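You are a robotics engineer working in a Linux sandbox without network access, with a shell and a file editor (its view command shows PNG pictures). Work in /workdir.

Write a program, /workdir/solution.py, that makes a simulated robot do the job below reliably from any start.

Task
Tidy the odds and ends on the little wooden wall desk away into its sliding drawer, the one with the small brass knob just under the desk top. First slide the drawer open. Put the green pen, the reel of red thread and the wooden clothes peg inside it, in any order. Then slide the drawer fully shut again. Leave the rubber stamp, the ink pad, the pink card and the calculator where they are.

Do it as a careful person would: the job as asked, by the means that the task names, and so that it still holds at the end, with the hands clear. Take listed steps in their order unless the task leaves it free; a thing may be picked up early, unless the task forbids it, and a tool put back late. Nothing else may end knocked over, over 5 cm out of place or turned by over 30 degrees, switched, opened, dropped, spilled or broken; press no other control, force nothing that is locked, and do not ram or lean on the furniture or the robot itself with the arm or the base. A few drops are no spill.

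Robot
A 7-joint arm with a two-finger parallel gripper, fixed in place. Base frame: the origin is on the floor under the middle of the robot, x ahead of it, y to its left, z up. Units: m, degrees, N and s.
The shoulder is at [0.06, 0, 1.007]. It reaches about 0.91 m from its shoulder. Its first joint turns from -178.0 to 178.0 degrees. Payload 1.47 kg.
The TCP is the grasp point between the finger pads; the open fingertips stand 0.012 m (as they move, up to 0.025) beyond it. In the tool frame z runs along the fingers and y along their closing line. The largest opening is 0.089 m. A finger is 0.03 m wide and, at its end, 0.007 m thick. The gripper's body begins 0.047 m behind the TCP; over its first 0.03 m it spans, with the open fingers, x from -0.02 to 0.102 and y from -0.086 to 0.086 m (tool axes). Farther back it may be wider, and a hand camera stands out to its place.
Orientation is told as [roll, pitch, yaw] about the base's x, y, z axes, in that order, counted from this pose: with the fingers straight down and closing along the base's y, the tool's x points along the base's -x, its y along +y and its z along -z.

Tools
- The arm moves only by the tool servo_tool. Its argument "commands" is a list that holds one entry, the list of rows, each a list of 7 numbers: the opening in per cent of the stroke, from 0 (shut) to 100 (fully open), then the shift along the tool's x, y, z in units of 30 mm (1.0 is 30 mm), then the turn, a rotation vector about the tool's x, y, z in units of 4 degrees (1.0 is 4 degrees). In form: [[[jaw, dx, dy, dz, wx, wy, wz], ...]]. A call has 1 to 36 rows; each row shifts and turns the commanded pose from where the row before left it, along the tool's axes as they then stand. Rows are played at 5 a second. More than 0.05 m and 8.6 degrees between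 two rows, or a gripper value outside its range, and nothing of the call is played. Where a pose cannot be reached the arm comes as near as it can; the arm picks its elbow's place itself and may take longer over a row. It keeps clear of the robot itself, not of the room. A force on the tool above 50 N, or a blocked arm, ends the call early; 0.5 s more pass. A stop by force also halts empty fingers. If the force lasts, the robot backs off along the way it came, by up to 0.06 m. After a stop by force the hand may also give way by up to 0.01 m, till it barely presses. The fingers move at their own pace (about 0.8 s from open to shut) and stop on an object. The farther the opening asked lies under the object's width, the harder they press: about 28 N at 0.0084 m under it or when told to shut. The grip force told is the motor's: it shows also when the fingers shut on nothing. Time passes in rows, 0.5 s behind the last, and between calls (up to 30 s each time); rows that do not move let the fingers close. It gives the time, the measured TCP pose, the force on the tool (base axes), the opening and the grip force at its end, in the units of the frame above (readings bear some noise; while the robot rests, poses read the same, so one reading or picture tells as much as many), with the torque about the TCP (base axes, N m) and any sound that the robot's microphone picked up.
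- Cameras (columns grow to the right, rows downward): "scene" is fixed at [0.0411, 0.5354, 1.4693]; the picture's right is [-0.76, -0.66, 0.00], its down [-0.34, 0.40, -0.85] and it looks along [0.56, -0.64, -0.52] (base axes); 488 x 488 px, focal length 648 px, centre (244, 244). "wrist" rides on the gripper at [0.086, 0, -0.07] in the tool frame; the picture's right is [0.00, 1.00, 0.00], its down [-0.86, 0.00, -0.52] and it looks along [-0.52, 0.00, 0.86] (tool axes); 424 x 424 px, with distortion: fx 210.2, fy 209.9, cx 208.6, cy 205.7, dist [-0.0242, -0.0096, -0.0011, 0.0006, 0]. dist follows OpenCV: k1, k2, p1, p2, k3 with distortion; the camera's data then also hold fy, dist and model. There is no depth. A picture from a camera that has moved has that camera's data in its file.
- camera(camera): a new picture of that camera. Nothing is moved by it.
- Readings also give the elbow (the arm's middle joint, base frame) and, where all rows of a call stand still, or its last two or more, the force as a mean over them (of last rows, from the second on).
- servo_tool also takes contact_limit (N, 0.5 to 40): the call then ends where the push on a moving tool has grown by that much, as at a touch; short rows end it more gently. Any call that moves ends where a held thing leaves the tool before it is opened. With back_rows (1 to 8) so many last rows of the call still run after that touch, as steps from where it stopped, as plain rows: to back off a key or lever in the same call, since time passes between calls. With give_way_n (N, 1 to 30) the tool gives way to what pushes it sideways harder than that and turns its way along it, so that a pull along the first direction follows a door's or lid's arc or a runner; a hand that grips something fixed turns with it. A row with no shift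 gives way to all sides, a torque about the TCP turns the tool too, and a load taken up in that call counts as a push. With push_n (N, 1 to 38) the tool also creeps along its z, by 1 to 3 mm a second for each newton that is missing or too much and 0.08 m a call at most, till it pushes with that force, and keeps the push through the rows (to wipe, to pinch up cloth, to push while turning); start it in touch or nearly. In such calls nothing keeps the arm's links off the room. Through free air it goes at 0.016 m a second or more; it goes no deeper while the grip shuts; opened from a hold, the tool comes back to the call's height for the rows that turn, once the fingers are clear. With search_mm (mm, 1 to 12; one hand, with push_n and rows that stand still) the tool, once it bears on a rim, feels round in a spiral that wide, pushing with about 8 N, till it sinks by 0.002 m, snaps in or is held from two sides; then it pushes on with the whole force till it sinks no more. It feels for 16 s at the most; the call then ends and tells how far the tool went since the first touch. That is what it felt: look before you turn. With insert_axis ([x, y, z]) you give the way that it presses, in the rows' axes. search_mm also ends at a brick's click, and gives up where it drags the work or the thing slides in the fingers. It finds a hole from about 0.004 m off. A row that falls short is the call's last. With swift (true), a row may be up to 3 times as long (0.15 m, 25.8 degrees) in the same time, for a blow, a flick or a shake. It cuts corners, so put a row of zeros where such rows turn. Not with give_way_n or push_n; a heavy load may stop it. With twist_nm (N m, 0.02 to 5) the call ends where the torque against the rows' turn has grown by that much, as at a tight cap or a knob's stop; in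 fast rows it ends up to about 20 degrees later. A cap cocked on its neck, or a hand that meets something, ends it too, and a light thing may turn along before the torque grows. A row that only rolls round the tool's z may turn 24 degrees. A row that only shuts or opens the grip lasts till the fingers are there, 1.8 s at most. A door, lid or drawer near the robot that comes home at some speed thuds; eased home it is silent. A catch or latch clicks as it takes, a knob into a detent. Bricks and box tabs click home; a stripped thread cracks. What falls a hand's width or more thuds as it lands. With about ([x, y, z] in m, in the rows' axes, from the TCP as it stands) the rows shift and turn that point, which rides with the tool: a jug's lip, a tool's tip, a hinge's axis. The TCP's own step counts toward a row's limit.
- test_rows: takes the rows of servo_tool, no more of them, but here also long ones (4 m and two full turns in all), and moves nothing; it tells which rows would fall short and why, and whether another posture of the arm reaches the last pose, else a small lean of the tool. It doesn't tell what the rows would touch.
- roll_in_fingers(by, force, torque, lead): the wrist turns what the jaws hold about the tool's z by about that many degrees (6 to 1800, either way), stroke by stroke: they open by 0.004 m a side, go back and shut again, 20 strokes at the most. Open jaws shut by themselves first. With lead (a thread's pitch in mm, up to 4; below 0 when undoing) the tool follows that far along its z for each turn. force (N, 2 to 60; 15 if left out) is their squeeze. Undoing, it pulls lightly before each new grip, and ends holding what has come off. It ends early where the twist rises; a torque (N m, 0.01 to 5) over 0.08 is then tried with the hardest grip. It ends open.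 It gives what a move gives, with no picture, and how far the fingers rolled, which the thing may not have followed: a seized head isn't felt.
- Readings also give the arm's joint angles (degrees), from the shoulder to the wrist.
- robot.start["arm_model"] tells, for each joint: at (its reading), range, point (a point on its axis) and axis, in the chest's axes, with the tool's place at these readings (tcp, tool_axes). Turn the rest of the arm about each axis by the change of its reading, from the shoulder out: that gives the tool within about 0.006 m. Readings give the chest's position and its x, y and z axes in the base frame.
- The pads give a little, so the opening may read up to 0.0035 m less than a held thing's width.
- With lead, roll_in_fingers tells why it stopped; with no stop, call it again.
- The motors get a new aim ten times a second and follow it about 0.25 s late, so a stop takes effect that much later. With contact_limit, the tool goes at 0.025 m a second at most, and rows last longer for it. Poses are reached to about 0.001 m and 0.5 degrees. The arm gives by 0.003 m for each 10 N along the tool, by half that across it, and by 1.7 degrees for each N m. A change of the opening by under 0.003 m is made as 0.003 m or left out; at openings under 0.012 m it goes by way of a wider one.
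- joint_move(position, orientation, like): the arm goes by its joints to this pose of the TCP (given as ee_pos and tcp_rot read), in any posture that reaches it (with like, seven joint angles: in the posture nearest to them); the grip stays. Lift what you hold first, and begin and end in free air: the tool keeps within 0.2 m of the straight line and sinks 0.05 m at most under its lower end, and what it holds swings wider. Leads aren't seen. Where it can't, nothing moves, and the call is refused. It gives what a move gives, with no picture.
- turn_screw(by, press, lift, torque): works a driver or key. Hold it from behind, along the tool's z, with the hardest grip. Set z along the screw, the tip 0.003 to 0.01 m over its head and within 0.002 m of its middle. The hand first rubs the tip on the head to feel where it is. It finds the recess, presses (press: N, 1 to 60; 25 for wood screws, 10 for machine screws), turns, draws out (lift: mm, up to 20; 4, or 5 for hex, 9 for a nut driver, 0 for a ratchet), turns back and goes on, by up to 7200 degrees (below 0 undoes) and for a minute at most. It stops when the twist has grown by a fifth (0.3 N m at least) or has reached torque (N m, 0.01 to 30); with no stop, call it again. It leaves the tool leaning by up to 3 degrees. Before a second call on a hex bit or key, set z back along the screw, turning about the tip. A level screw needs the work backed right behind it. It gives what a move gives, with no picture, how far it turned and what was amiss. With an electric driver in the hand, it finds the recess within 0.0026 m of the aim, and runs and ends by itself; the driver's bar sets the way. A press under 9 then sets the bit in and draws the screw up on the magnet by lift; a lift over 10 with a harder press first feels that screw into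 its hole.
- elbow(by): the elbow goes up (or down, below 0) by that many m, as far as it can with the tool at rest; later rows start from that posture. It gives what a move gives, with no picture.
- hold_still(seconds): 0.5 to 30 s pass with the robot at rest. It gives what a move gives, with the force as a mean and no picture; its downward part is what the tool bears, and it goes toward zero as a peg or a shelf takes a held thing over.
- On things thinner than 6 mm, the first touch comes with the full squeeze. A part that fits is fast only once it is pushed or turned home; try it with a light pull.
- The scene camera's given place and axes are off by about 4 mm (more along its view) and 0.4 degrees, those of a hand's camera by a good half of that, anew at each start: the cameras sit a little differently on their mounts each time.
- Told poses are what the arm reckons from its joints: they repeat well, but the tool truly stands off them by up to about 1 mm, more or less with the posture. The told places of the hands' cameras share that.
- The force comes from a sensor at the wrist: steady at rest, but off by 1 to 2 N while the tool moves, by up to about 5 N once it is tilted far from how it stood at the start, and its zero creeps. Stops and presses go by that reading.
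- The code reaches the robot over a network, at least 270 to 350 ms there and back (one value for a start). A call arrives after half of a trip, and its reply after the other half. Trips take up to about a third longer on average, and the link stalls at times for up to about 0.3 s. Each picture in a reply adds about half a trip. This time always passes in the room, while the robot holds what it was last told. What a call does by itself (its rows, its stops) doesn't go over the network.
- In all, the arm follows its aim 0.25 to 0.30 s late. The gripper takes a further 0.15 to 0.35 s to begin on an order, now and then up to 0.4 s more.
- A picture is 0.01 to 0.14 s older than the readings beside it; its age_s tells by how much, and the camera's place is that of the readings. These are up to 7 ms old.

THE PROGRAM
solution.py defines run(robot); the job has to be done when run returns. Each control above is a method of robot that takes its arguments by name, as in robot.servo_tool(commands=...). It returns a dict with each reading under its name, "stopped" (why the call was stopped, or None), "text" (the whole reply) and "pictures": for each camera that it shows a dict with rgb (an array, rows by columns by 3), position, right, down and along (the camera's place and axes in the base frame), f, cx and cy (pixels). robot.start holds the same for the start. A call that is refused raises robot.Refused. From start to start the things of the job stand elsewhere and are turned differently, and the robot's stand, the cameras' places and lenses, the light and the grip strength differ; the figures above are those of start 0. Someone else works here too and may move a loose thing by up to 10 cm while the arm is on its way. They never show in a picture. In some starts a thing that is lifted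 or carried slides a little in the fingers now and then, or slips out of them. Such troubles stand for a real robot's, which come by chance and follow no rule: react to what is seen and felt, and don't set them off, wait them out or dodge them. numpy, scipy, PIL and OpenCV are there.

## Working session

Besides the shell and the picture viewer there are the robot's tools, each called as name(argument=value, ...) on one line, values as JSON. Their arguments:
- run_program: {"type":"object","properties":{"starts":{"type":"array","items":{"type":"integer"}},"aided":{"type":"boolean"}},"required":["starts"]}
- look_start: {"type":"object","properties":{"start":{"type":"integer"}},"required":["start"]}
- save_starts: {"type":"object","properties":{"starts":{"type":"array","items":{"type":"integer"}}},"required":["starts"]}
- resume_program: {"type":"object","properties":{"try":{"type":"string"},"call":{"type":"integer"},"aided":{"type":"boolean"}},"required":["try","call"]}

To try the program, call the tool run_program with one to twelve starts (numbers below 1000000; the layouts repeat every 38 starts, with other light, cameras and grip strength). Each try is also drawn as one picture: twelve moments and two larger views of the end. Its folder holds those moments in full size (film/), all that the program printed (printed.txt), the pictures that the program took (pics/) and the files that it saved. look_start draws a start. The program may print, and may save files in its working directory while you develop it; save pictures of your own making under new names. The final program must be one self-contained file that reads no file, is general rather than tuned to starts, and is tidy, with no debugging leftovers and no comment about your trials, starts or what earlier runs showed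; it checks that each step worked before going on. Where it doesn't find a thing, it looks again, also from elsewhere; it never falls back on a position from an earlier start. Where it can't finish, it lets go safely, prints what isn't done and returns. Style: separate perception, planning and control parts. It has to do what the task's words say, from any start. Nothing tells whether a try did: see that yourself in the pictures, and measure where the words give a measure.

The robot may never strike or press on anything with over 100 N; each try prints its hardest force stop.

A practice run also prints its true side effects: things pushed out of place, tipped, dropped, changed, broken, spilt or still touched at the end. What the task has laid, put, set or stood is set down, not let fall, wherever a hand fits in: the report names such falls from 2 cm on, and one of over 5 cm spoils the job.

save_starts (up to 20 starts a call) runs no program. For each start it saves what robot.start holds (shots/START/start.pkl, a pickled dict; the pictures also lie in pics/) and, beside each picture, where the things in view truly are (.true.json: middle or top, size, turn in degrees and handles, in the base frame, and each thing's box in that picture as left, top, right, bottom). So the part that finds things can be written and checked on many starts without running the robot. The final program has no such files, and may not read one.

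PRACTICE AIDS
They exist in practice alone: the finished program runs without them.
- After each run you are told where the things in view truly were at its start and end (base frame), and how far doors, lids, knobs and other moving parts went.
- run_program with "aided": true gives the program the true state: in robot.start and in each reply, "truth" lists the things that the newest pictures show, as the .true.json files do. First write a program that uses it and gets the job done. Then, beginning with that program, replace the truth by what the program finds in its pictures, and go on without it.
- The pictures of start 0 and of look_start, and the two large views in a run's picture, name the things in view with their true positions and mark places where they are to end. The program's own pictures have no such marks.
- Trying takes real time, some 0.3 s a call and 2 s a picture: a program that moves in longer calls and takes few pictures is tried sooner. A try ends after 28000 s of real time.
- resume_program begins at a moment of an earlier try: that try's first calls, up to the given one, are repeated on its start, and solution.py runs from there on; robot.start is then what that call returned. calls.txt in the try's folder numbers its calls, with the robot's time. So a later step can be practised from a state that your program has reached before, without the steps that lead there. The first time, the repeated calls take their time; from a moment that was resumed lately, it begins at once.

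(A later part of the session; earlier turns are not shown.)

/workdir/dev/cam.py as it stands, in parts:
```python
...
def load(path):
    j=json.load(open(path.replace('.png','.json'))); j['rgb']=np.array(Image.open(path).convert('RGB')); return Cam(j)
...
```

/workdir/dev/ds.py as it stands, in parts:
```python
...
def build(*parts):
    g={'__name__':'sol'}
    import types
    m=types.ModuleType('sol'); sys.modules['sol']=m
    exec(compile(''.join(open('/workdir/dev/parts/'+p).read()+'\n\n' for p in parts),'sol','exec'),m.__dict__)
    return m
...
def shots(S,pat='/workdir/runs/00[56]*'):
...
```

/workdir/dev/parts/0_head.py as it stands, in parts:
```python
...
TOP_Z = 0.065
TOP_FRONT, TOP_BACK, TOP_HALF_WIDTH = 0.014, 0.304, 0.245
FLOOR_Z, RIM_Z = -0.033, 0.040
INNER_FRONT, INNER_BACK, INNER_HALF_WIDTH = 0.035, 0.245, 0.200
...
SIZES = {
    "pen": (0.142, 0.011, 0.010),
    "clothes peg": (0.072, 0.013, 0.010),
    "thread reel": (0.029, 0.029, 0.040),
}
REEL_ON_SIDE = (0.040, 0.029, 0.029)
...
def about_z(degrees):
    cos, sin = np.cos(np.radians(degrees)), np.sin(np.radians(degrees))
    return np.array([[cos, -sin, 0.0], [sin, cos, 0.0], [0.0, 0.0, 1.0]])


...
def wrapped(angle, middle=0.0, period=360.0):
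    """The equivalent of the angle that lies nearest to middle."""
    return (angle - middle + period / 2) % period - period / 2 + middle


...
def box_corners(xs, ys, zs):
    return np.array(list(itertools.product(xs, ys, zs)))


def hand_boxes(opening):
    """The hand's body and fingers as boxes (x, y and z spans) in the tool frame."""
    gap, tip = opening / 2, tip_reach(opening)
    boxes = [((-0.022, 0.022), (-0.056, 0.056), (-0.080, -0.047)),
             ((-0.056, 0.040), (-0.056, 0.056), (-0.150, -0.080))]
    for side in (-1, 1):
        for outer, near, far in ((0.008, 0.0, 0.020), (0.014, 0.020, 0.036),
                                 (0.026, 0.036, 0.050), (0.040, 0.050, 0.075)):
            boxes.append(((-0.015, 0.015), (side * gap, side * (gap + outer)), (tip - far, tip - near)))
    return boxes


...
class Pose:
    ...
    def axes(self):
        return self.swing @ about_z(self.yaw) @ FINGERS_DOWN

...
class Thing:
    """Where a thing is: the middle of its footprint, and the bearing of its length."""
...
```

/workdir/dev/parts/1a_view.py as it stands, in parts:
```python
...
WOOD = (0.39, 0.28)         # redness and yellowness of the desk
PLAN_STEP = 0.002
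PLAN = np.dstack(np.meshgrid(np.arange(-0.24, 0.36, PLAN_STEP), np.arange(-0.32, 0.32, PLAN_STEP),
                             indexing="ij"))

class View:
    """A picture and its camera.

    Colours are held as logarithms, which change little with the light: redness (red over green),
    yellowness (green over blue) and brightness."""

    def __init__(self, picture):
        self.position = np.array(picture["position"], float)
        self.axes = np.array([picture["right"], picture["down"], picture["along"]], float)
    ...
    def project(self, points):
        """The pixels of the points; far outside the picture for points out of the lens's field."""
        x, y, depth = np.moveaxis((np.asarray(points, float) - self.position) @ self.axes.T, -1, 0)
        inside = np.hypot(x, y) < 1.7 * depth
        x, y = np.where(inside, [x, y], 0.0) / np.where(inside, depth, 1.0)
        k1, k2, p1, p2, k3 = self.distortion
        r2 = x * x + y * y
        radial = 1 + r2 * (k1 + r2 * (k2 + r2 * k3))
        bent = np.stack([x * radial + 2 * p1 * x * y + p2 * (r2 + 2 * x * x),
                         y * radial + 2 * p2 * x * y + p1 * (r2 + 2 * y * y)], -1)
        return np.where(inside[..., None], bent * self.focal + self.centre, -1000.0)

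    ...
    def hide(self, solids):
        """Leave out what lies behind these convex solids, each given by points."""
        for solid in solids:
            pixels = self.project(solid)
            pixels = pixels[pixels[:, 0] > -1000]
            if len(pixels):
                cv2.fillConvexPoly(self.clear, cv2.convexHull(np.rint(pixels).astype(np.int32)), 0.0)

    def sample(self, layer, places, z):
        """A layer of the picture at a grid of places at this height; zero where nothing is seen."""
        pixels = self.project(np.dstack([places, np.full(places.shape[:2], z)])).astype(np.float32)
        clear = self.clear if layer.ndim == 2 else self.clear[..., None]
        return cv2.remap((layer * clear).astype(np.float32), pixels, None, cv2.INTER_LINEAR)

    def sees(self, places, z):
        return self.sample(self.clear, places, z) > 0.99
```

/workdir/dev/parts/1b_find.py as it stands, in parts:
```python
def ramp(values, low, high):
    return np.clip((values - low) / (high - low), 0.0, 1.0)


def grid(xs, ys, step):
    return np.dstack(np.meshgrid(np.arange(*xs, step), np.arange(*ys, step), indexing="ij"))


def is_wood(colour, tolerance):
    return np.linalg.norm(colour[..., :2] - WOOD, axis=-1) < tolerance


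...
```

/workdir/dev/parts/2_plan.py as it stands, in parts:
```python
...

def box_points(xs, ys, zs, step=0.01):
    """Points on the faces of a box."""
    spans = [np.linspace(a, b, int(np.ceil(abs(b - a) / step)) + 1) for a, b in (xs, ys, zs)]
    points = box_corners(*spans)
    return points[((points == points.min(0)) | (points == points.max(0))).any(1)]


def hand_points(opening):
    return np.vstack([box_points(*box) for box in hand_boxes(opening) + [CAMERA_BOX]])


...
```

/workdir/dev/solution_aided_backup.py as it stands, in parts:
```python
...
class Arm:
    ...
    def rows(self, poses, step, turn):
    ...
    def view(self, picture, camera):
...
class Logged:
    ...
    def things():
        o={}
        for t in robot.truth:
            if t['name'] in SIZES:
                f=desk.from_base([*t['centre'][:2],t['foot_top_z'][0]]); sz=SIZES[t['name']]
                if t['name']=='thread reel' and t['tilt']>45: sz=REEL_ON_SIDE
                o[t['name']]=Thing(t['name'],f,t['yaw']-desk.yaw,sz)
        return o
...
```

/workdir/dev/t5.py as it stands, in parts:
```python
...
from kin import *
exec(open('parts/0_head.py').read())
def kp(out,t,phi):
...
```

```bash
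cd /workdir/dev; cat > parts/1c_things.py <<'EOF'
@dataclass
class Patch:
    """A part of a thing's looks: a tint at some height over an oblong, or else a disc, in its own axes."""
    tint: str
    height: float
    span: tuple
    width: float
    weight: float = 1.0
    halo: float = 0.0       # how much it counts against the thing if the tint goes on around the patch
    disc: bool = False

    def kernels(self, yaw):
        """Weights over the plan, for the patch itself and for a band around it."""
        reach = int((max(np.abs(self.span)) + 0.016) / PLAN_STEP)
        cells = grid((-reach, reach + 1), (-reach, reach + 1), 1) * PLAN_STEP
        along, across = np.moveaxis(cells @ about_z(yaw)[:2, :2] - [np.mean(self.span), 0.0], -1, 0)
        if self.disc:
            outside = np.hypot(along, across) - self.width / 2
        else:
            outside = np.maximum(np.abs(along) - np.ptp(self.span) / 2, np.abs(across) - self.width / 2)
        inner = ramp(-outside, -PLAN_STEP / 2, PLAN_STEP / 2)
        band = ramp(outside, 0.001, 0.004) * (outside < 0.012)
        return inner / inner.sum(), band / band.sum()


# For each thing the ways it can rest: its size, the bearings to try and its looks.
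LOOKS = {
    "pen": [(SIZES["pen"], np.arange(0.0, 360.0, 5.0),
             [Patch("green", 0.006, (-0.062, 0.025), 0.010, 0.85, halo=1.0),
              Patch("grey", 0.006, (0.027, 0.068), 0.007, 0.15)])],
    "clothes peg": [(SIZES["clothes peg"], np.arange(0.0, 180.0, 5.0),
                     [Patch("tan", 0.007, (-0.036, 0.036), 0.014, halo=1.5)])],
    "thread reel": [(SIZES["thread reel"], [0.0],
                     [Patch("cream", 0.040, (-0.0145, 0.0145), 0.029, 0.6, halo=1.2, disc=True),
                      Patch("reel", 0.014, (-0.012, 0.012), 0.024, 0.4, disc=True)]),
                    (REEL_ON_SIDE, np.arange(0.0, 180.0, 7.5),
                     [Patch("red", 0.019, (-0.015, 0.015), 0.022, 0.7, halo=1.0),
                      Patch("cream", 0.019, (0.017, 0.021), 0.022, 0.1),
                      Patch("cream", 0.019, (-0.021, -0.017), 0.022, 0.1)])],
}
SURE = 0.35


def footprint(thing, margin=0.0):
    """The cells of the plan that the thing covers."""
    local = np.abs((PLAN - thing.foot[:2]) @ about_z(thing.yaw)[:2, :2])
    if thing.is_round:
        return np.linalg.norm(local, axis=-1) < thing.size[0] / 2 + margin
    return (local < np.array(thing.size[:2]) / 2 + margin).all(-1)


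class Surface:
    """The desk top or the drawer's floor as one view shows it, with the drawer this far out."""

    def __init__(self, view, level, out):
        self.view, self.level = copy.copy(view), level
        x, y = PLAN[..., 0], PLAN[..., 1]
        if level == TOP_Z:
            self.area = (x > TOP_FRONT) & (x < TOP_BACK) & (np.abs(y) < TOP_HALF_WIDTH)
        else:
            self.area = (x > INNER_FRONT - out) & (x < INNER_BACK - out) & (np.abs(y) < INNER_HALF_WIDTH)
            self.view.clear = view.clear.copy()
            self.view.hide(box_points(*box) for box in desk_boxes(out))
        self.seen = self.area & self.view.sees(PLAN, level)
        colours = self.view.sample(view.colour, PLAN, level)[self.seen]
        colours = colours[is_wood(colours, 0.25)]
        self.is_shown = len(colours) > 300
        self.contrast = view.colour - (np.median(colours, axis=0) if self.is_shown else view.colour)
        self.tints = self.tint_layers()

    def tint_layers(self):
        """How well each pixel fits each tint, from 0 to 1, judged against the bare surface."""
        redness, yellowness, brightness = np.moveaxis(self.contrast, -1, 0)
        tan = ramp(yellowness, 0.04, 0.11) * ramp(brightness, 0.0, 0.3) * ramp(redness, -0.3, -0.18)
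        cream = ramp(brightness, 0.3, 0.7) * ramp(-redness, 0.0, 0.07) * ramp(yellowness, -0.26, -0.18)
        red = ramp(redness, 0.1, 0.28) * ramp(redness + yellowness, -0.18, 0.0) * ramp(-yellowness, -0.05, 0.05)
        return {"green": ramp(-redness, 0.2, 0.42) * ramp(yellowness, -0.08, 0.08),
                "grey": ramp(-redness, 0.08, 0.2) * ramp(-yellowness, 0.03, 0.13),
                "tan": tan, "cream": cream * ramp(redness, -0.55, -0.42), "red": red,
                "reel": np.maximum(red, cream)}

    def search(self, name):
        """The best fit of the thing's looks on this surface and its score, 1 for a perfect fit."""
        best, thing = -np.inf, None
        for size, yaws, patches in LOOKS[name]:
            plans = [(self.view.sample(self.tints[patch.tint], PLAN, self.level + patch.height),
                      self.view.sample(self.view.clear, PLAN, self.level + patch.height)) for patch in patches]
            for yaw in yaws:
                scores = np.where(self.area, 0.0, -9.0)
                for patch, (tint, seen) in zip(patches, plans):
                    inner, band = patch.kernels(yaw)
                    scores += cv2.filter2D(tint, -1, 1.3 * patch.weight * inner - patch.halo * band)
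                    scores -= cv2.filter2D(seen, -1, 0.3 * patch.weight * inner)
                if scores.max() > best:
                    best, cell = scores.max(), np.unravel_index(scores.argmax(), scores.shape)
                    thing = Thing(name, np.append(PLAN[cell], self.level), yaw, size)
        return thing, best

    def find(self, name):
        thing, score = self.search(name)
        return thing if score > SURE else None

    def clutter(self, known):
        """The cells of the plan on which something lies, other than the known things."""
        redness, yellowness, brightness = np.moveaxis(self.contrast, -1, 0)
        odd = ((np.hypot(redness, yellowness) > 0.22) | (brightness > 0.75)).astype(np.float32)
        for thing in known:
            length, width, height = np.add(thing.size, 0.012)
            outline = box_corners((-length / 2, length / 2), (-width / 2, width / 2), (-0.002, height - 0.008))
            paint_hull(odd, self.view.project(outline @ about_z(thing.yaw).T + thing.foot), 0.0)
        inside = cv2.erode(self.area.astype(np.uint8), np.ones((9, 9), np.uint8))
        cells = (self.view.sample(odd, PLAN, self.level + 0.005) > 0.5) * inside
        return cv2.morphologyEx(cells, cv2.MORPH_OPEN, np.ones((3, 3), np.uint8)) > 0


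EOF
python3 - <<'EOF'
p='parts/1a_view.py'; s=open(p).read()
s=s.replace('''            pixels = self.project(solid)
            pixels = pixels[pixels[:, 0] > -1000]
            if len(pixels):
                cv2.fillConvexPoly(self.clear, cv2.convexHull(np.rint(pixels).astype(np.int32)), 0.0)
''','''            paint_hull(self.clear, self.project(solid), 0.0)
''').replace('''class View:''','''def paint_hull(layer, pixels, value):
    pixels = np.rint(pixels[pixels[:, 0] > OUT_OF_SIGHT]).astype(np.int32)
    if len(pixels):
        cv2.fillConvexPoly(layer, cv2.convexHull(pixels), value)


class View:''').replace("self.centre, -1000.0)","self.centre, OUT_OF_SIGHT)").replace("PLAN_STEP = 0.002\n","OUT_OF_SIGHT = -1000.0      # the pixel of a point outside the lens's field\nPLAN_STEP = 0.002\n").replace('''        """The pixels of the points; far outside the picture for points out of the lens's field."""\n''','')
open(p,'w').write(s)
p='parts/2_plan.py'; s=open(p).read()
i=s.index('def box_points'); j=s.index('def hand_points'); bp=s[i:j]; s=s[:i]+s[j:]
open(p,'w').write(s)
p='parts/0_head.py'; s=open(p).read()
s=s.replace('def hand_boxes',bp+'''def desk_boxes(out):
    """The parts that can hide the drawer's floor, as boxes (x, y and z spans)."""
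    front, wide = INNER_FRONT - out, INNER_HALF_WIDTH + 0.015
    return [((TOP_FRONT, TOP_BACK), (-TOP_HALF_WIDTH, TOP_HALF_WIDTH), (RIM_Z, TOP_Z)),
            ((front - 0.016, front), (-wide, wide), (FLOOR_Z, RIM_Z)),
            ((front, TOP_FRONT), (INNER_HALF_WIDTH, wide), (FLOOR_Z, RIM_Z)),
            ((front, TOP_FRONT), (-wide, -INNER_HALF_WIDTH), (FLOOR_Z, RIM_Z))]


def hand_boxes''')
open(p,'w').write(s)
EOF
cat > t9.py <<'EOF'
from ds import *
import time,cv2
S=build('0_head.py','1a_view.py','1b_find.py','1c_things.py','2_plan.py')
np.set_printoptions(precision=0,suppress=True,linewidth=200)
pat=sys.argv[1]; res=[]
for s in shots(S,pat):
    o=s['d']['reading']['opening']
    if s['tcp'][2]<0.12 and (s['tcp'][0]<-0.17 or abs(s['tcp'][0]+.058)<.008 and s['tcp'][2]<0.045 and s['out']<0.01): continue
    for lv in (S.TOP_Z,S.FLOOR_Z):
        if lv<0 and s['out']<0.1: continue
        sf=S.Surface(s['view'],lv,s['out'])
        if not sf.is_shown: continue
        for n in S.SIZES:
            t0=time.time(); th,sc=sf.search(n); t=s['T'].get(n); there=t is not None and abs(t['c'][2]-lv-th.size[2]/2)<0.012
            vis=0;e=None;ey=None
            if there:
                T=S.Thing(n,t['c'],t['yaw'],S.SIZES[n]); fp=S.footprint(T); vis=sf.view.sees(S.PLAN,lv+T.size[2]*(1 if T.is_round else .6))[fp].mean()
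                e=((th.foot-t['c'])@S.about_z(t['yaw']))[:2]*1000; ey=S.wrapped(th.yaw-t['yaw'],0,360 if n=='pen' else 180)
            res.append(dict(name=s['name'],lv=lv,n=n,sc=sc,there=there,vis=vis,e=e,ey=ey,size=th.size,foot=th.foot,tcp=s['tcp'],dt=time.time()-t0,o=o,t=t))
pickle.dump(res,open(sys.argv[2],'wb'))
EOF
cat > t9s.py <<'EOF'
import pickle,sys,numpy as np
np.set_printoptions(precision=2,suppress=True,linewidth=200)
R=sum([pickle.load(open(f,'rb')) for f in sys.argv[1:]],[])
for lv in (0.065,-0.033):
  for n in ('pen','clothes peg','thread reel'):
    A=[r for r in R if r['lv']==lv and r['n']==n]; P=[r for r in A if r['there'] and r['vis']>.8]; N=[r for r in A if not r['there'] and r['o']>0.035]
    print(lv,n,'dt %.2f'%np.mean([r['dt'] for r in A]),'pos',len(P),np.percentile([r['sc'] for r in P],[0,5,25,50,100]),'neg',len(N),np.percentile([r['sc'] for r in N],[50,90,100]),'err95',np.percentile([abs(r['e']) for r in P],95,axis=0))
    for r in A:
        bad=r['there'] and (np.hypot(*r['e'])>9 or (n!='thread reel' and abs(r['ey'])>7) or (n=='thread reel' and r['size'][2]<.035 and r['t']['tilt']<45))
        if (r['there'] and r['vis']>.8 and r['sc']<.42) or (bad and r['sc']>.3) or (not r['there'] and r['o']>0.035 and r['sc']>.25):
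            print('    ',r['name'],'there' if r['there'] else 'ABSENT','vis %.2f sc %.2f'%(r['vis'],r['sc']),r['e'] if r['there'] else r['foot'],r['ey'] and round(r['ey']),r['size'][2],'tcp',r['tcp'])
EOF
export OMP_NUM_THREADS=1; (python3 t9.py '/workdir/runs/006_start1*' /tmp/r1.pkl & python3 t9.py '/workdir/runs/006_start[478]' /tmp/r2.pkl; wait); python3 t9s.py /tmp/r1.pkl /tmp/r2.pkl
```

```text
0.065 pen dt 1.20 pos 31 [0.59 0.67 0.73 0.79 0.9 ] neg 60 [0.15 0.15 0.31] err95 [4.45 3.86]
     006_start12/c053 ABSENT vis 0.00 sc 0.31 [0.01 0.02 0.07] None 0.01 tcp [0.06 0.1  0.15]
0.065 clothes peg dt 0.53 pos 40 [0.04 0.09 0.5  0.64 0.76] neg 36 [0.12 0.56 0.69] err95 [235.21 130.4 ]
     006_start12/c003 there vis 1.00 sc 0.72 [-7. -6.] 0.0 0.01 tcp [-0.13  0.    0.32]
     006_start12/c056 there vis 1.00 sc 0.24 [-1.  4.] 0.0 0.01 tcp [0.06 0.1  0.09]
     006_start12/c070 ABSENT vis 0.00 sc 0.43 [0.24 0.19 0.07] None 0.01 tcp [ 0.03 -0.    0.24]
     006_start12/c088 ABSENT vis 0.00 sc 0.40 [0.23 0.19 0.07] None 0.01 tcp [-0.04 -0.    0.2 ]
     006_start12/c111 ABSENT vis 0.00 sc 0.43 [0.23 0.19 0.07] None 0.01 tcp [0.03 0.   0.24]
     006_start14/c036 there vis 0.00 sc 0.33 [ -49. -220.] 5 0.01 tcp [ 0.06 -0.1   0.09]
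     006_start14/c055 there vis 1.00 sc 0.09 [-1.  2.] 0.0 0.01 tcp [0.06 0.1  0.09]
     006_start14/c069 ABSENT vis 0.00 sc 0.42 [0.25 0.2  0.07] None 0.01 tcp [ 0.03 -0.    0.24]
     006_start14/c110 ABSENT vis 0.00 sc 0.41 [0.24 0.19 0.07] None 0.01 tcp [0.03 0.   0.24]
     006_start17/c056 there vis 1.00 sc 0.09 [ 3.24 -1.7 ] 0.0 0.01 tcp [0.06 0.1  0.09]
     006_start17/c070 ABSENT vis 0.00 sc 0.46 [0.24 0.19 0.07] None 0.01 tcp [ 0.03 -0.    0.24]
     006_start17/c111 ABSENT vis 0.00 sc 0.50 [0.26 0.2  0.07] None 0.01 tcp [0.03 0.   0.24]
     006_start4/c030 there vis 1.00 sc 0.68 [235. 138.] 35 0.01 tcp [ 0.03 -0.    0.24]
     006_start4/c056 there vis 1.00 sc 0.12 [-19.  -2.] 0.0 0.01 tcp [0.06 0.1  0.09]
     006_start4/c070 ABSENT vis 0.00 sc 0.69 [0.29 0.23 0.07] None 0.01 tcp [ 0.03 -0.    0.24]
     006_start4/c111 ABSENT vis 0.00 sc 0.68 [0.3  0.24 0.07] None 0.01 tcp [ 0.03 -0.    0.24]
     006_start7/c031 there vis 1.00 sc 0.63 [239.24 130.3 ] 25 0.01 tcp [-0.04  0.    0.2 ]
     006_start7/c050 there vis 0.99 sc 0.61 [239.24 132.3 ] 30 0.01 tcp [-0.04 -0.    0.2 ]
     006_start7/c055 there vis 1.00 sc 0.41 [ 3.24 -1.7 ] 0.0 0.01 tcp [0.06 0.1  0.15]
     006_start7/c058 there vis 1.00 sc 0.10 [ 3.24 -1.7 ] 0.0 0.01 tcp [0.06 0.1  0.09]
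     006_start7/c070 ABSENT vis 0.00 sc 0.61 [0.3  0.23 0.07] None 0.01 tcp [-0.04  0.    0.2 ]
     006_start7/c072 ABSENT vis 0.00 sc 0.44 [0.24 0.2  0.07] None 0.01 tcp [ 0.03 -0.    0.24]
     006_start7/c090 ABSENT vis 0.00 sc 0.64 [0.3  0.23 0.07] None 0.01 tcp [-0.04 -0.    0.2 ]
     006_start7/c115 ABSENT vis 0.00 sc 0.43 [0.24 0.2  0.07] None 0.01 tcp [ 0.03 -0.    0.24]
     006_start8/c056 there vis 1.00 sc 0.04 [-29. -28.] -90 0.01 tcp [0.06 0.1  0.09]
     006_start8/c070 ABSENT vis 0.00 sc 0.46 [0.24 0.19 0.07] None 0.01 tcp [ 0.03 -0.    0.24]
     006_start8/c111 ABSENT vis 0.00 sc 0.45 [0.24 0.19 0.07] None 0.01 tcp [0.03 0.   0.24]
0.065 thread reel dt 0.92 pos 66 [0.79 0.8  0.83 0.85 0.95] neg 12 [0.31 0.36 0.45] err95 [4.94 4.  ]
     006_start12/c088 ABSENT vis 0.00 sc 0.35 [0.21 0.2  0.07] None 0.04 tcp [-0.04 -0.    0.2 ]
     006_start14/c055 there vis 0.72 sc 0.45 [-5. -2.] 45 0.029 tcp [0.06 0.1  0.09]
     006_start14/c087 ABSENT vis 0.00 sc 0.34 [ 0.26 -0.15  0.07] None 0.04 tcp [-0.04  0.    0.2 ]
     006_start14/c110 ABSENT vis 0.00 sc 0.35 [ 0.07 -0.24  0.07] None 0.04 tcp [0.03 0.   0.24]
     006_start17/c111 ABSENT vis 0.00 sc 0.45 [0.26 0.2  0.07] None 0.04 tcp [0.03 0.   0.24]
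     006_start4/c088 ABSENT vis 0.00 sc 0.29 [ 0.2  -0.13  0.07] None 0.04 tcp [-0.04  0.    0.2 ]
     006_start4/c111 ABSENT vis 0.00 sc 0.32 [ 0.07 -0.24  0.07] None 0.04 tcp [ 0.03 -0.    0.24]
     006_start7/c090 ABSENT vis 0.00 sc 0.36 [ 0.25 -0.15  0.07] None 0.04 tcp [-0.04 -0.    0.2 ]
     006_start8/c056 there vis 0.78 sc 0.49 [1. 0.] 45 0.029 tcp [0.06 0.1  0.09]
     006_start8/c111 ABSENT vis 0.00 sc 0.30 [0.3  0.22 0.07] None 0.04 tcp [0.03 0.   0.24]
-0.033 pen dt 1.20 pos 43 [0.25 0.35 0.71 0.77 0.86] neg 24 [0.05 0.15 0.15] err95 [4.9  3.39]
     006_start14/c047 there vis 0.90 sc 0.25 [-0. -1.] 0.0 0.01 tcp [-0.04 -0.    0.2 ]
     006_start14/c052 there vis 0.87 sc 0.37 [-4.  3.] 0.0 0.01 tcp [0.06 0.1  0.15]
     006_start14/c084 there vis 0.83 sc 0.35 [ 4. -1.] 0.0 0.01 tcp [-0.08  0.04  0.04]
     006_start14/c087 there vis 0.90 sc 0.33 [-0. -1.] 0.0 0.01 tcp [-0.04  0.    0.2 ]
-0.033 clothes peg dt 0.52 pos 39 [0.08 0.21 0.44 0.58 0.82] neg 48 [0.09 0.26 0.36] err95 [21.9   8.24]
     006_start14/c028 ABSENT vis 0.00 sc 0.36 [ 0.04 -0.2  -0.03] None 0.01 tcp [-0.04 -0.    0.2 ]
     006_start14/c047 ABSENT vis 0.00 sc 0.27 [ 0.04 -0.2  -0.03] None 0.01 tcp [-0.04 -0.    0.2 ]
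     006_start14/c055 ABSENT vis 0.00 sc 0.31 [-0.12  0.09 -0.03] None 0.01 tcp [0.06 0.1  0.09]
     006_start14/c075 there vis 1.00 sc 0.22 [1. 4.] 0.0 0.01 tcp [0.06 0.02 0.09]
     006_start17/c073 there vis 1.00 sc 0.25 [ 7.49 -5.38] 0.0 0.01 tcp [0.06 0.02 0.15]
     006_start17/c076 there vis 1.00 sc 0.08 [ 9.49 -7.38] -5 0.01 tcp [0.06 0.02 0.09]
     006_start17/c085 there vis 0.60 sc 0.37 [ 9.49 -3.38] 0.0 0.01 tcp [-0.08  0.04  0.04]
     006_start4/c085 there vis 1.00 sc 0.51 [16.  0.] 0.0 0.01 tcp [-0.06  0.04  0.04]
     006_start7/c075 there vis 1.00 sc 0.37 [3.92 0.55] 5 0.01 tcp [0.06 0.02 0.15]
     006_start7/c078 there vis 1.00 sc 0.24 [3.92 0.55] 0.0 0.01 tcp [0.06 0.02 0.09]
     006_start8/c028 ABSENT vis 0.00 sc 0.30 [ 0.04  0.15 -0.03] None 0.01 tcp [-0.04  0.    0.2 ]
     006_start8/c033 ABSENT vis 0.00 sc 0.26 [-0.03  0.03 -0.03] None 0.01 tcp [ 0.06 -0.1   0.15]
     006_start8/c048 ABSENT vis 0.00 sc 0.28 [ 0.04  0.15 -0.03] None 0.01 tcp [-0.04  0.    0.2 ]
     006_start8/c065 there vis 1.00 sc 0.35 [-1. -2.] 0.0 0.01 tcp [-0.06 -0.02  0.04]
     006_start8/c073 there vis 1.00 sc 0.36 [ 75. -16.] -90 0.01 tcp [0.06 0.02 0.15]
     006_start8/c076 there vis 1.00 sc 0.14 [1. 4.] -5 0.01 tcp [0.06 0.02 0.09]
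     006_start8/c085 there vis 1.00 sc 0.42 [169. -98.] 25 0.01 tcp [-0.07  0.04  0.04]
-0.033 thread reel dt 0.92 pos 12 [0.78 0.83 0.89 0.92 0.97] neg 72 [0.34 0.4  0.44] err95 [3.08 3.81]
     006_start12/c028 ABSENT vis 0.00 sc 0.36 [-0.02  0.06 -0.03] None 0.04 tcp [-0.04  0.    0.2 ]
     006_start12/c030 ABSENT vis 0.00 sc 0.36 [-0.05  0.07 -0.03] None 0.04 tcp [0.03 0.   0.24]
     006_start12/c048 ABSENT vis 0.00 sc 0.37 [-0.02  0.06 -0.03] None 0.04 tcp [-0.04 -0.    0.2 ]
     006_start12/c050 ABSENT vis 0.00 sc 0.35 [-0.05  0.07 -0.03] None 0.04 tcp [ 0.03 -0.    0.24]
     006_start12/c056 ABSENT vis 0.00 sc 0.36 [-0.12 -0.11 -0.03] None 0.04 tcp [0.06 0.1  0.09]
     006_start12/c068 ABSENT vis 0.00 sc 0.35 [-0.02  0.06 -0.03] None 0.04 tcp [-0.04  0.    0.2 ]
     006_start12/c070 ABSENT vis 0.00 sc 0.35 [-0.02  0.06 -0.03] None 0.04 tcp [ 0.03 -0.    0.24]
     006_start12/c073 ABSENT vis 0.00 sc 0.41 [-0.06  0.07 -0.03] None 0.04 tcp [0.06 0.02 0.15]
     006_start12/c076 ABSENT vis 0.00 sc 0.35 [-0.06  0.07 -0.03] None 0.04 tcp [0.06 0.02 0.09]
     006_start14/c028 ABSENT vis 0.00 sc 0.34 [-0.08  0.15 -0.03] None 0.04 tcp [-0.04 -0.    0.2 ]
     006_start14/c030 ABSENT vis 0.00 sc 0.37 [-0.04  0.15 -0.03] None 0.04 tcp [ 0.03 -0.    0.24]
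     006_start14/c047 ABSENT vis 0.00 sc 0.35 [-0.08  0.15 -0.03] None 0.04 tcp [-0.04 -0.    0.2 ]
     006_start14/c049 ABSENT vis 0.00 sc 0.35 [-0.05  0.15 -0.03] None 0.04 tcp [ 0.03 -0.    0.24]
     006_start14/c055 ABSENT vis 0.00 sc 0.29 [-0.12 -0.13 -0.03] None 0.04 tcp [0.06 0.1  0.09]
     006_start14/c067 ABSENT vis 0.00 sc 0.35 [-0.08  0.15 -0.03] None 0.04 tcp [-0.04  0.    0.2 ]
     006_start14/c069 ABSENT vis 0.00 sc 0.44 [-0.01  0.1  -0.03] None 0.04 tcp [ 0.03 -0.    0.24]
     006_start14/c072 ABSENT vis 0.00 sc 0.40 [-0.06  0.16 -0.03] None 0.04 tcp [0.06 0.02 0.14]
     006_start14/c075 ABSENT vis 0.00 sc 0.36 [-0.06  0.08 -0.03] None 0.04 tcp [0.06 0.02 0.09]
     006_start17/c028 ABSENT vis 0.00 sc 0.32 [-0.02  0.1  -0.03] None 0.04 tcp [-0.04 -0.    0.2 ]
     006_start17/c030 ABSENT vis 0.00 sc 0.36 [-0.01  0.1  -0.03] None 0.04 tcp [0.03 0.   0.24]
     006_start17/c048 ABSENT vis 0.00 sc 0.32 [-0.01  0.15 -0.03] None 0.04 tcp [-0.04 -0.    0.2 ]
     006_start17/c050 ABSENT vis 0.00 sc 0.36 [-0.01  0.1  -0.03] None 0.04 tcp [ 0.03 -0.    0.24]
     006_start17/c053 ABSENT vis 0.00 sc 0.33 [-0.07  0.15 -0.03] None 0.04 tcp [0.06 0.1  0.15]
     006_start17/c068 ABSENT vis 0.00 sc 0.26 [-0.08  0.15 -0.03] None 0.04 tcp [-0.04  0.    0.2 ]
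     006_start17/c070 ABSENT vis 0.00 sc 0.25 [-0.06  0.15 -0.03] None 0.04 tcp [ 0.03 -0.    0.24]
     006_start17/c073 ABSENT vis 0.00 sc 0.43 [-0.06  0.15 -0.03] None 0.04 tcp [0.06 0.02 0.15]
     006_start17/c076 ABSENT vis 0.00 sc 0.35 [-0.06  0.07 -0.03] None 0.04 tcp [0.06 0.02 0.09]
     006_start4/c028 ABSENT vis 0.00 sc 0.36 [-0.02  0.1  -0.03] None 0.04 tcp [-0.04  0.    0.2 ]
     006_start4/c030 ABSENT vis 0.00 sc 0.33 [-0.01  0.1  -0.03] None 0.04 tcp [ 0.03 -0.    0.24]
     006_start4/c048 ABSENT vis 0.00 sc 0.33 [-0.02  0.1  -0.03] None 0.04 tcp [-0.04 -0.    0.2 ]
     006_start4/c050 ABSENT vis 0.00 sc 0.35 [-0.01  0.1  -0.03] None 0.04 tcp [0.03 0.   0.24]
     006_start4/c053 ABSENT vis 0.00 sc 0.40 [-0.02  0.07 -0.03] None 0.04 tcp [0.06 0.1  0.15]
     006_start4/c056 ABSENT vis 0.00 sc 0.39 [-0.02  0.07 -0.03] None 0.04 tcp [0.06 0.1  0.09]
     006_start4/c068 ABSENT vis 0.00 sc 0.36 [-0.02  0.1  -0.03] None 0.04 tcp [-0.04  0.    0.2 ]
     006_start4/c070 ABSENT vis 0.00 sc 0.33 [-0.01  0.1  -0.03] None 0.04 tcp [ 0.03 -0.    0.24]
     006_start4/c073 ABSENT vis 0.00 sc 0.40 [-0.06  0.16 -0.03] None 0.04 tcp [0.06 0.02 0.15]
     006_start4/c076 ABSENT vis 0.00 sc 0.37 [-0.06  0.08 -0.03] None 0.04 tcp [0.06 0.02 0.09]
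     006_start7/c031 ABSENT vis 0.00 sc 0.30 [-0.08  0.15 -0.03] None 0.04 tcp [-0.04  0.    0.2 ]
     006_start7/c033 ABSENT vis 0.00 sc 0.38 [-0.02  0.18 -0.03] None 0.04 tcp [ 0.03 -0.    0.24]
     006_start7/c050 ABSENT vis 0.00 sc 0.28 [-0.02  0.07 -0.03] None 0.04 tcp [-0.04 -0.    0.2 ]
     006_start7/c052 ABSENT vis 0.00 sc 0.43 [-0.02  0.15 -0.03] None 0.04 tcp [ 0.03 -0.    0.24]
     006_start7/c070 ABSENT vis 0.00 sc 0.27 [-0.02  0.16 -0.03] None 0.04 tcp [-0.04  0.    0.2 ]
     006_start7/c072 ABSENT vis 0.00 sc 0.42 [-0.02  0.16 -0.03] None 0.04 tcp [ 0.03 -0.    0.24]
     006_start7/c075 ABSENT vis 0.00 sc 0.42 [-0.06  0.16 -0.03] None 0.04 tcp [0.06 0.02 0.15]
     006_start7/c078 ABSENT vis 0.00 sc 0.30 [-0.05  0.08 -0.03] None 0.04 tcp [0.06 0.02 0.09]
     006_start8/c028 ABSENT vis 0.00 sc 0.33 [-0.02  0.1  -0.03] None 0.04 tcp [-0.04  0.    0.2 ]
     006_start8/c030 ABSENT vis 0.00 sc 0.36 [-0.01  0.07 -0.03] None 0.04 tcp [0.03 0.   0.24]
     006_start8/c048 ABSENT vis 0.00 sc 0.32 [-0.08  0.15 -0.03] None 0.04 tcp [-0.04  0.    0.2 ]
     006_start8/c050 ABSENT vis 0.00 sc 0.35 [-0.01  0.07 -0.03] None 0.04 tcp [ 0.03 -0.    0.24]
     006_start8/c056 ABSENT vis 0.00 sc 0.28 [-0.12 -0.12 -0.03] None 0.04 tcp [0.06 0.1  0.09]
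     006_start8/c068 ABSENT vis 0.00 sc 0.35 [-0.02  0.1  -0.03] None 0.04 tcp [-0.04  0.    0.2 ]
     006_start8/c070 ABSENT vis 0.00 sc 0.36 [-0.01  0.07 -0.03] None 0.04 tcp [ 0.03 -0.    0.24]
     006_start8/c073 ABSENT vis 0.00 sc 0.43 [-0.06  0.15 -0.03] None 0.04 tcp [0.06 0.02 0.15]
```

```bash
cd /workdir/dev; cat > t10.py <<'EOF'
from ds import *
import cv2
S=build('0_head.py','1a_view.py','1b_find.py','1c_things.py','2_plan.py')
want=sys.argv[2:]; rows=[]
for s in shots(S,'/workdir/runs/0*_start*' if 0 else sys.argv[1]):
    for w in want:
        if w.rstrip('f') in s['name']:
            sf=S.Surface(s['view'],S.FLOOR_Z if w.endswith('f') else S.TOP_Z,s['out'])
            im=(255*(s['d']['pic']['rgb']/255)**.6).astype('u1').copy(); cv2.putText(im,s['name'],(0,20),0,.6,(255,255,0))
            c=np.clip(sf.contrast*[300,400,120]+128,0,255).astype('u1')
            t=(np.dstack([sf.tints['tan']]*2+[1-sf.view.clear*1.])*[255,255,90]).astype('u1')
            rows.append(np.vstack([im[:340],np.dstack([c[:340,:,1]]*3),t[:340]]))
Image.fromarray(np.hstack(rows)).save('/tmp/a.png')
EOF
python3 t10.py '/workdir/runs/006*' start8/c056 start14/c055 start17/c056 start4/c070 start8/c085f
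```

```text
(no output)
```

View /tmp/a.png

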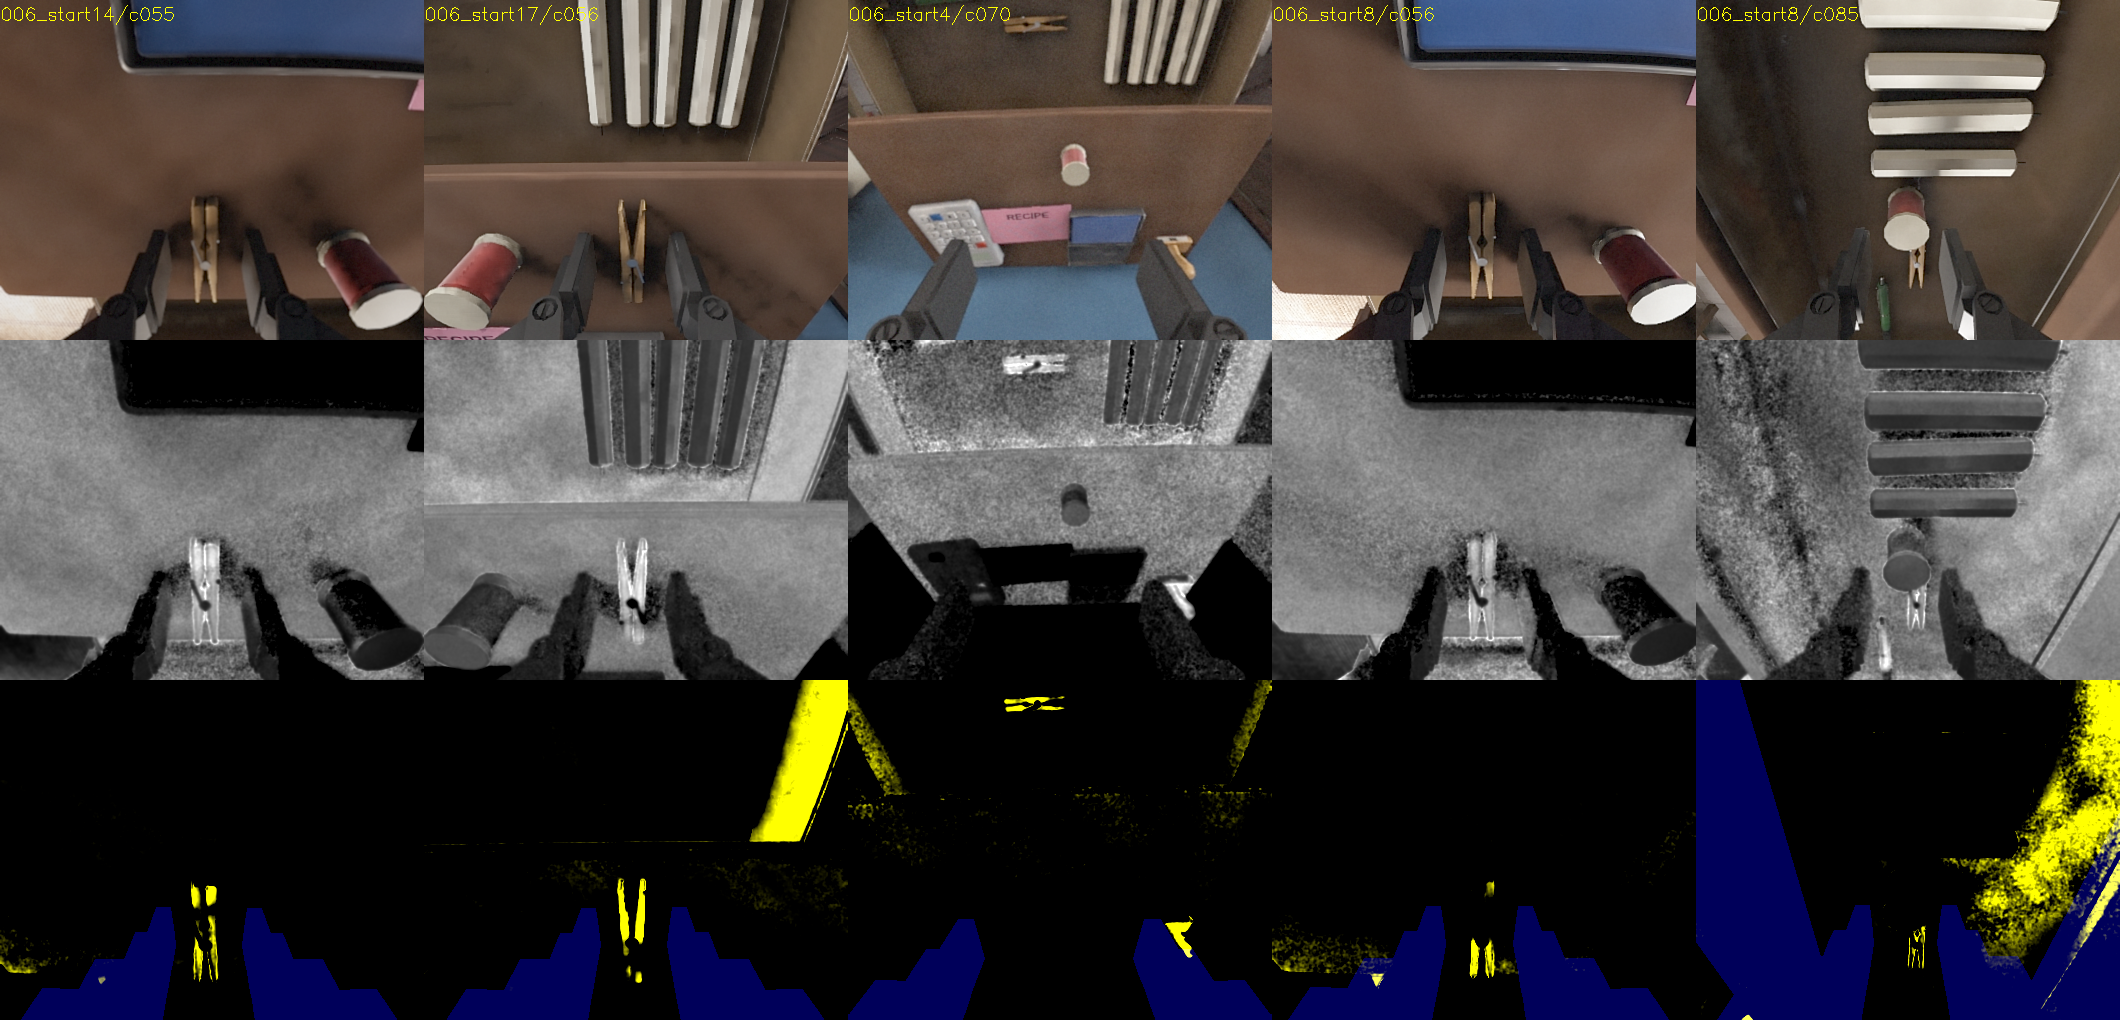

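```bash
cd /workdir/dev; cat > parts/1c_things.py <<'EOF'
def morphed(plan, operation, width):
    cells = 2 * round(width / PLAN_STEP / 2) + 1
    return cv2.morphologyEx(plan, operation, cv2.getStructuringElement(cv2.MORPH_ELLIPSE, (cells, cells)))


# Tints: how well each cell of a plan fits, from 0 to 1, given its colour against the bare surface.

def green(redness, yellowness, brightness):
    return ramp(-redness, 0.18, 0.38) * ramp(yellowness, -0.08, 0.08)


def grey(redness, yellowness, brightness):
    return ramp(-redness, 0.08, 0.2) * ramp(-yellowness, 0.03, 0.13)


def cream(redness, yellowness, brightness):
    return (ramp(brightness, 0.3, 0.7) * ramp(-redness, 0.0, 0.07) * ramp(redness, -0.55, -0.42)
            * ramp(yellowness, -0.26, -0.18))


def red(redness, yellowness, brightness):
    return ramp(redness, 0.1, 0.28) * ramp(redness + yellowness, -0.18, 0.0) * ramp(-yellowness, -0.05, 0.05)


def red_or_cream(*colour):
    return np.maximum(red(*colour), cream(*colour))


def slim_tan(redness, yellowness, brightness):
    """Pale wood is told from the dark wood right beside it, so that shadows don't matter."""
    glow = morphed(brightness + 3 * yellowness, cv2.MORPH_CLOSE, 0.008)
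    return (ramp(morphed(glow, cv2.MORPH_TOPHAT, 0.028), 0.25, 0.55) * ramp(redness, -0.35, -0.22)
            * ramp(morphed(yellowness, cv2.MORPH_CLOSE, 0.008), 0.0, 0.07))


@dataclass
class Patch:
    """A part of a thing's looks: a tint at some height, over an oblong or a disc in its own axes."""
    tint: callable
    height: float
    span: tuple
    width: float
    weight: float = 1.0
    halo: float = 0.0       # how much it counts against the thing if the tint goes on around the patch
    disc: bool = False

    def kernels(self, yaw):
        """Weights over the plan, for the patch itself and for a band around it."""
        reach = int((max(np.abs(self.span)) + 0.016) / PLAN_STEP)
        cells = grid((-reach, reach + 1), (-reach, reach + 1), 1) * PLAN_STEP
        along, across = np.moveaxis(cells @ about_z(yaw)[:2, :2] - [np.mean(self.span), 0.0], -1, 0)
        if self.disc:
            outside = np.hypot(along, across) - self.width / 2
        else:
            outside = np.maximum(np.abs(along) - np.ptp(self.span) / 2, np.abs(across) - self.width / 2)
        inner = ramp(-outside, -PLAN_STEP / 2, PLAN_STEP / 2)
        band = ramp(outside, 0.001, 0.004) * (outside < 0.012)
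        return inner / inner.sum(), band / band.sum()


@dataclass
class Looks:
    """How a thing looks in one of the ways it can rest."""
    size: tuple
    yaws: list
    least_score: float
    patches: list


LOOKS = {
    "pen": [Looks(SIZES["pen"], range(0, 360, 5), 0.25, [
        Patch(green, 0.006, (-0.062, 0.025), 0.010, 0.85, halo=1.0),
        Patch(grey, 0.006, (0.027, 0.068), 0.007, 0.15)])],
    "clothes peg": [Looks(SIZES["clothes peg"], range(0, 180, 5), 0.45, [
        Patch(slim_tan, 0.007, (-0.036, 0.036), 0.014, halo=1.5)])],
    "thread reel": [
        Looks(SIZES["thread reel"], [0], 0.58, [
            Patch(cream, 0.040, (-0.0145, 0.0145), 0.029, 0.6, halo=1.2, disc=True),
            Patch(red_or_cream, 0.014, (-0.012, 0.012), 0.024, 0.4, disc=True)]),
        Looks(REEL_ON_SIDE, range(0, 180, 6), 0.55, [
            Patch(red, 0.019, (-0.015, 0.015), 0.022, 0.7, halo=1.0),
            Patch(cream, 0.019, (0.017, 0.021), 0.022, 0.1),
            Patch(cream, 0.019, (-0.021, -0.017), 0.022, 0.1)])],
}


def footprint(thing):
    """The cells of the plan that the thing covers."""
    local = np.abs((PLAN - thing.foot[:2]) @ about_z(thing.yaw)[:2, :2])
    if thing.is_round:
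        return np.linalg.norm(local, axis=-1) < thing.size[0] / 2
    return (local < np.array(thing.size[:2]) / 2).all(-1)


class Surface:
    """The desk top or the drawer's floor as one view shows it, with the drawer this far out."""

    def __init__(self, view, level, out):
        self.view, self.level = copy.copy(view), level
        x, y = PLAN[..., 0], PLAN[..., 1]
        if level == TOP_Z:
            self.area = (x > TOP_FRONT) & (x < TOP_BACK) & (np.abs(y) < TOP_HALF_WIDTH)
        else:
            self.area = (x > INNER_FRONT - out) & (x < INNER_BACK - out) & (np.abs(y) < INNER_HALF_WIDTH)
            self.view.clear = view.clear.copy()
            self.view.hide(box_points(*box) for box in desk_boxes(out))
        self.seen = self.area & self.view.sees(PLAN, level)
        colours = self.view.sample(view.colour, PLAN, level)[self.seen]
        bare = colours[is_wood(colours, 0.25)]
        self.contrast = view.colour - (np.median(bare, axis=0) if len(bare) > 300 else view.colour)

    def fit(self, name, looks, allowed):
        """The best place for these looks and its score, which is 1 for a perfect fit."""
        plans = []
        for patch in looks.patches:
            height = self.level + patch.height
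            seen = self.view.sees(PLAN, height).astype(np.float32)
            colour = np.moveaxis(self.view.sample(self.contrast, PLAN, height), -1, 0)
            plans.append((patch.tint(*np.ascontiguousarray(colour)) * seen, seen))
        best, thing = -np.inf, None
        for yaw in looks.yaws:
            scores = np.where(allowed, 0.0, -9.0)
            for patch, (tint, seen) in zip(looks.patches, plans):
                inner, band = patch.kernels(yaw)
                scores += cv2.filter2D(1.3 * tint - 0.3 * seen, -1, patch.weight * inner)
                if patch.halo:
                    scores -= cv2.filter2D(tint + 0.2 * (1 - seen), -1, patch.halo * band)
            if scores.max() > best:
                best, cell = scores.max(), np.unravel_index(scores.argmax(), scores.shape)
                thing = Thing(name, np.append(PLAN[cell], self.level), float(yaw), looks.size)
        return thing, best

    def find(self, name, near=None, within=0.13):
        """The thing, if it shows on this surface (within that distance of a place), else None."""
        allowed = self.area
        if near is not None:
            allowed = allowed & (np.linalg.norm(PLAN - near[:2], axis=-1) < within)
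        fits = [(*self.fit(name, looks, allowed), looks) for looks in LOOKS[name]]
        thing, score, looks = max(fits, key=lambda fit: fit[1])
        return thing if score > looks.least_score else None

    def clutter(self, known):
        """The cells of the plan on which something lies, other than the known things."""
        redness, yellowness, brightness = np.moveaxis(self.contrast, -1, 0)
        odd = ((np.hypot(redness, yellowness) > 0.22) | (brightness > 0.75)).astype(np.float32)
        for thing in known:
            length, width = np.add(thing.size[:2], 0.014) / 2
            outline = box_corners((-length, length), (-width, width), (0.0, thing.size[2] + 0.003))
            paint_hull(odd, self.view.project(outline @ about_z(thing.yaw).T + thing.foot), 0.0)
        inside = morphed(self.area.astype(np.uint8), cv2.MORPH_ERODE, 0.016)
        cells = (self.view.sample(odd, PLAN, self.level + 0.005) > 0.5) * inside
        return morphed(cells, cv2.MORPH_OPEN, 0.008) > 0


EOF
python3 - <<'EOF'
s=open('t9.py').read()
s=s.replace("if not sf.is_shown: continue","if sf.seen.sum()<300: continue").replace("for n in S.SIZES:","for n in [k for k in S.SIZES if len(sys.argv)<4 or k.split()[-1] in sys.argv[3:]]:").replace("th,sc=sf.search(n);","th,sc=max([sf.fit(n,l,sf.area) for l in S.LOOKS[n]],key=lambda f:f[1]);")
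open('t9.py','w').write(s)
s=open('t9s.py').read()
s=s.replace("    print(lv,n,","    if not P: continue\n    th={'pen':.25,'clothes peg':.45,'thread reel':.58}[n]\n    print(lv,n,").replace("r['sc']<.42","r['sc']<th+.06").replace("r['sc']>.3)","r['sc']>th-.03)").replace("r['sc']>.25","r['sc']>th-.06")
open('t9s.py','w').write(s)
EOF
export OMP_NUM_THREADS=1; (python3 t9.py '/workdir/runs/006_start1*' /tmp/r1.pkl peg & python3 t9.py '/workdir/runs/006_start[478]' /tmp/r2.pkl peg; wait); python3 t9.py '/workdir/runs/005*' /tmp/r3.pkl peg; python3 t9s.py /tmp/r[123].pkl
```

```text
0.065 clothes peg dt 0.63 pos 65 [0.17 0.58 0.83 0.9  0.98] neg 65 [-0.03  0.63  0.74] err95 [6.41 4.  ]
     006_start12/c070 ABSENT vis 0.00 sc 0.59 [0.26 0.21 0.07] None 0.01 tcp [ 0.03 -0.    0.24]
     006_start12/c111 ABSENT vis 0.00 sc 0.57 [0.26 0.21 0.07] None 0.01 tcp [0.03 0.   0.24]
     006_start14/c069 ABSENT vis 0.00 sc 0.60 [0.27 0.21 0.07] None 0.01 tcp [ 0.03 -0.    0.24]
     006_start14/c110 ABSENT vis 0.00 sc 0.62 [0.27 0.21 0.07] None 0.01 tcp [0.03 0.   0.24]
     006_start17/c070 ABSENT vis 0.00 sc 0.62 [0.27 0.21 0.07] None 0.01 tcp [ 0.03 -0.    0.24]
     006_start17/c111 ABSENT vis 0.00 sc 0.61 [0.27 0.21 0.07] None 0.01 tcp [0.03 0.   0.24]
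     006_start4/c070 ABSENT vis 0.00 sc 0.69 [0.29 0.23 0.07] None 0.01 tcp [ 0.03 -0.    0.24]
     006_start4/c111 ABSENT vis 0.00 sc 0.74 [0.29 0.23 0.07] None 0.01 tcp [ 0.03 -0.    0.24]
     006_start7/c070 ABSENT vis 0.00 sc 0.64 [0.28 0.22 0.07] None 0.01 tcp [-0.04  0.    0.2 ]
     006_start7/c072 ABSENT vis 0.00 sc 0.56 [0.28 0.23 0.07] None 0.01 tcp [ 0.03 -0.    0.24]
     006_start7/c090 ABSENT vis 0.00 sc 0.63 [0.29 0.22 0.07] None 0.01 tcp [-0.04 -0.    0.2 ]
     006_start7/c115 ABSENT vis 0.00 sc 0.53 [0.28 0.23 0.07] None 0.01 tcp [ 0.03 -0.    0.24]
     006_start8/c070 ABSENT vis 0.00 sc 0.64 [0.27 0.21 0.07] None 0.01 tcp [ 0.03 -0.    0.24]
     006_start8/c111 ABSENT vis 0.00 sc 0.63 [0.27 0.21 0.07] None 0.01 tcp [0.03 0.   0.24]
     005_start0/c028 there vis 0.54 sc 0.44 [-29.   0.] 10 0.01 tcp [-0.04  0.    0.2 ]
     005_start0/c061 there vis 0.84 sc 0.22 [-39.   0.] 0.0 0.01 tcp [0.06 0.1  0.09]
     005_start0/c074 ABSENT vis 0.00 sc 0.52 [0.28 0.22 0.07] None 0.01 tcp [0.03 0.   0.24]
     005_start0/c116 ABSENT vis 0.00 sc 0.61 [0.27 0.21 0.07] None 0.01 tcp [ 0.03 -0.    0.24]
     005_start7/c061 there vis 0.84 sc 0.23 [-3.47  1.59] 0.0 0.01 tcp [0.06 0.1  0.09]
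     005_start7/c072 ABSENT vis 0.00 sc 0.41 [0.24 0.2  0.07] None 0.01 tcp [-0.04  0.    0.2 ]
     005_start7/c074 ABSENT vis 0.00 sc 0.55 [0.26 0.21 0.07] None 0.01 tcp [0.03 0.   0.24]
     005_start7/c114 ABSENT vis 0.00 sc 0.74 [0.3  0.23 0.07] None 0.01 tcp [-0.    0.    0.14]
     005_start9/c062 there vis 0.82 sc 0.17 [-4.86  8.09] 24 0.01 tcp [0.06 0.1  0.09]
     005_start9/c075 ABSENT vis 0.00 sc 0.48 [0.26 0.21 0.07] None 0.01 tcp [0.03 0.   0.24]
     005_start9/c117 ABSENT vis 0.00 sc 0.51 [0.26 0.21 0.07] None 0.01 tcp [0.03 0.   0.24]
-0.033 clothes peg dt 0.64 pos 65 [0.56 0.69 0.86 0.93 0.99] neg 72 [-0.05  0.13  0.25] err95 [7.9 5. ]
     006_start17/c073 there vis 1.00 sc 0.73 [ 7.49 -5.38] 0.0 0.01 tcp [0.06 0.02 0.15]
     006_start17/c076 there vis 1.00 sc 0.56 [ 7.49 -5.38] 0.0 0.01 tcp [0.06 0.02 0.09]
     006_start17/c085 there vis 0.60 sc 0.44 [ 9.49 -3.38] 0.0 0.01 tcp [-0.08  0.04  0.04]
     006_start4/c085 there vis 1.00 sc 0.68 [18.  0.] 0.0 0.01 tcp [-0.06  0.04  0.04]
     006_start8/c085 there vis 1.00 sc 0.57 [-17.  -2.] 0.0 0.01 tcp [-0.07  0.04  0.04]
```

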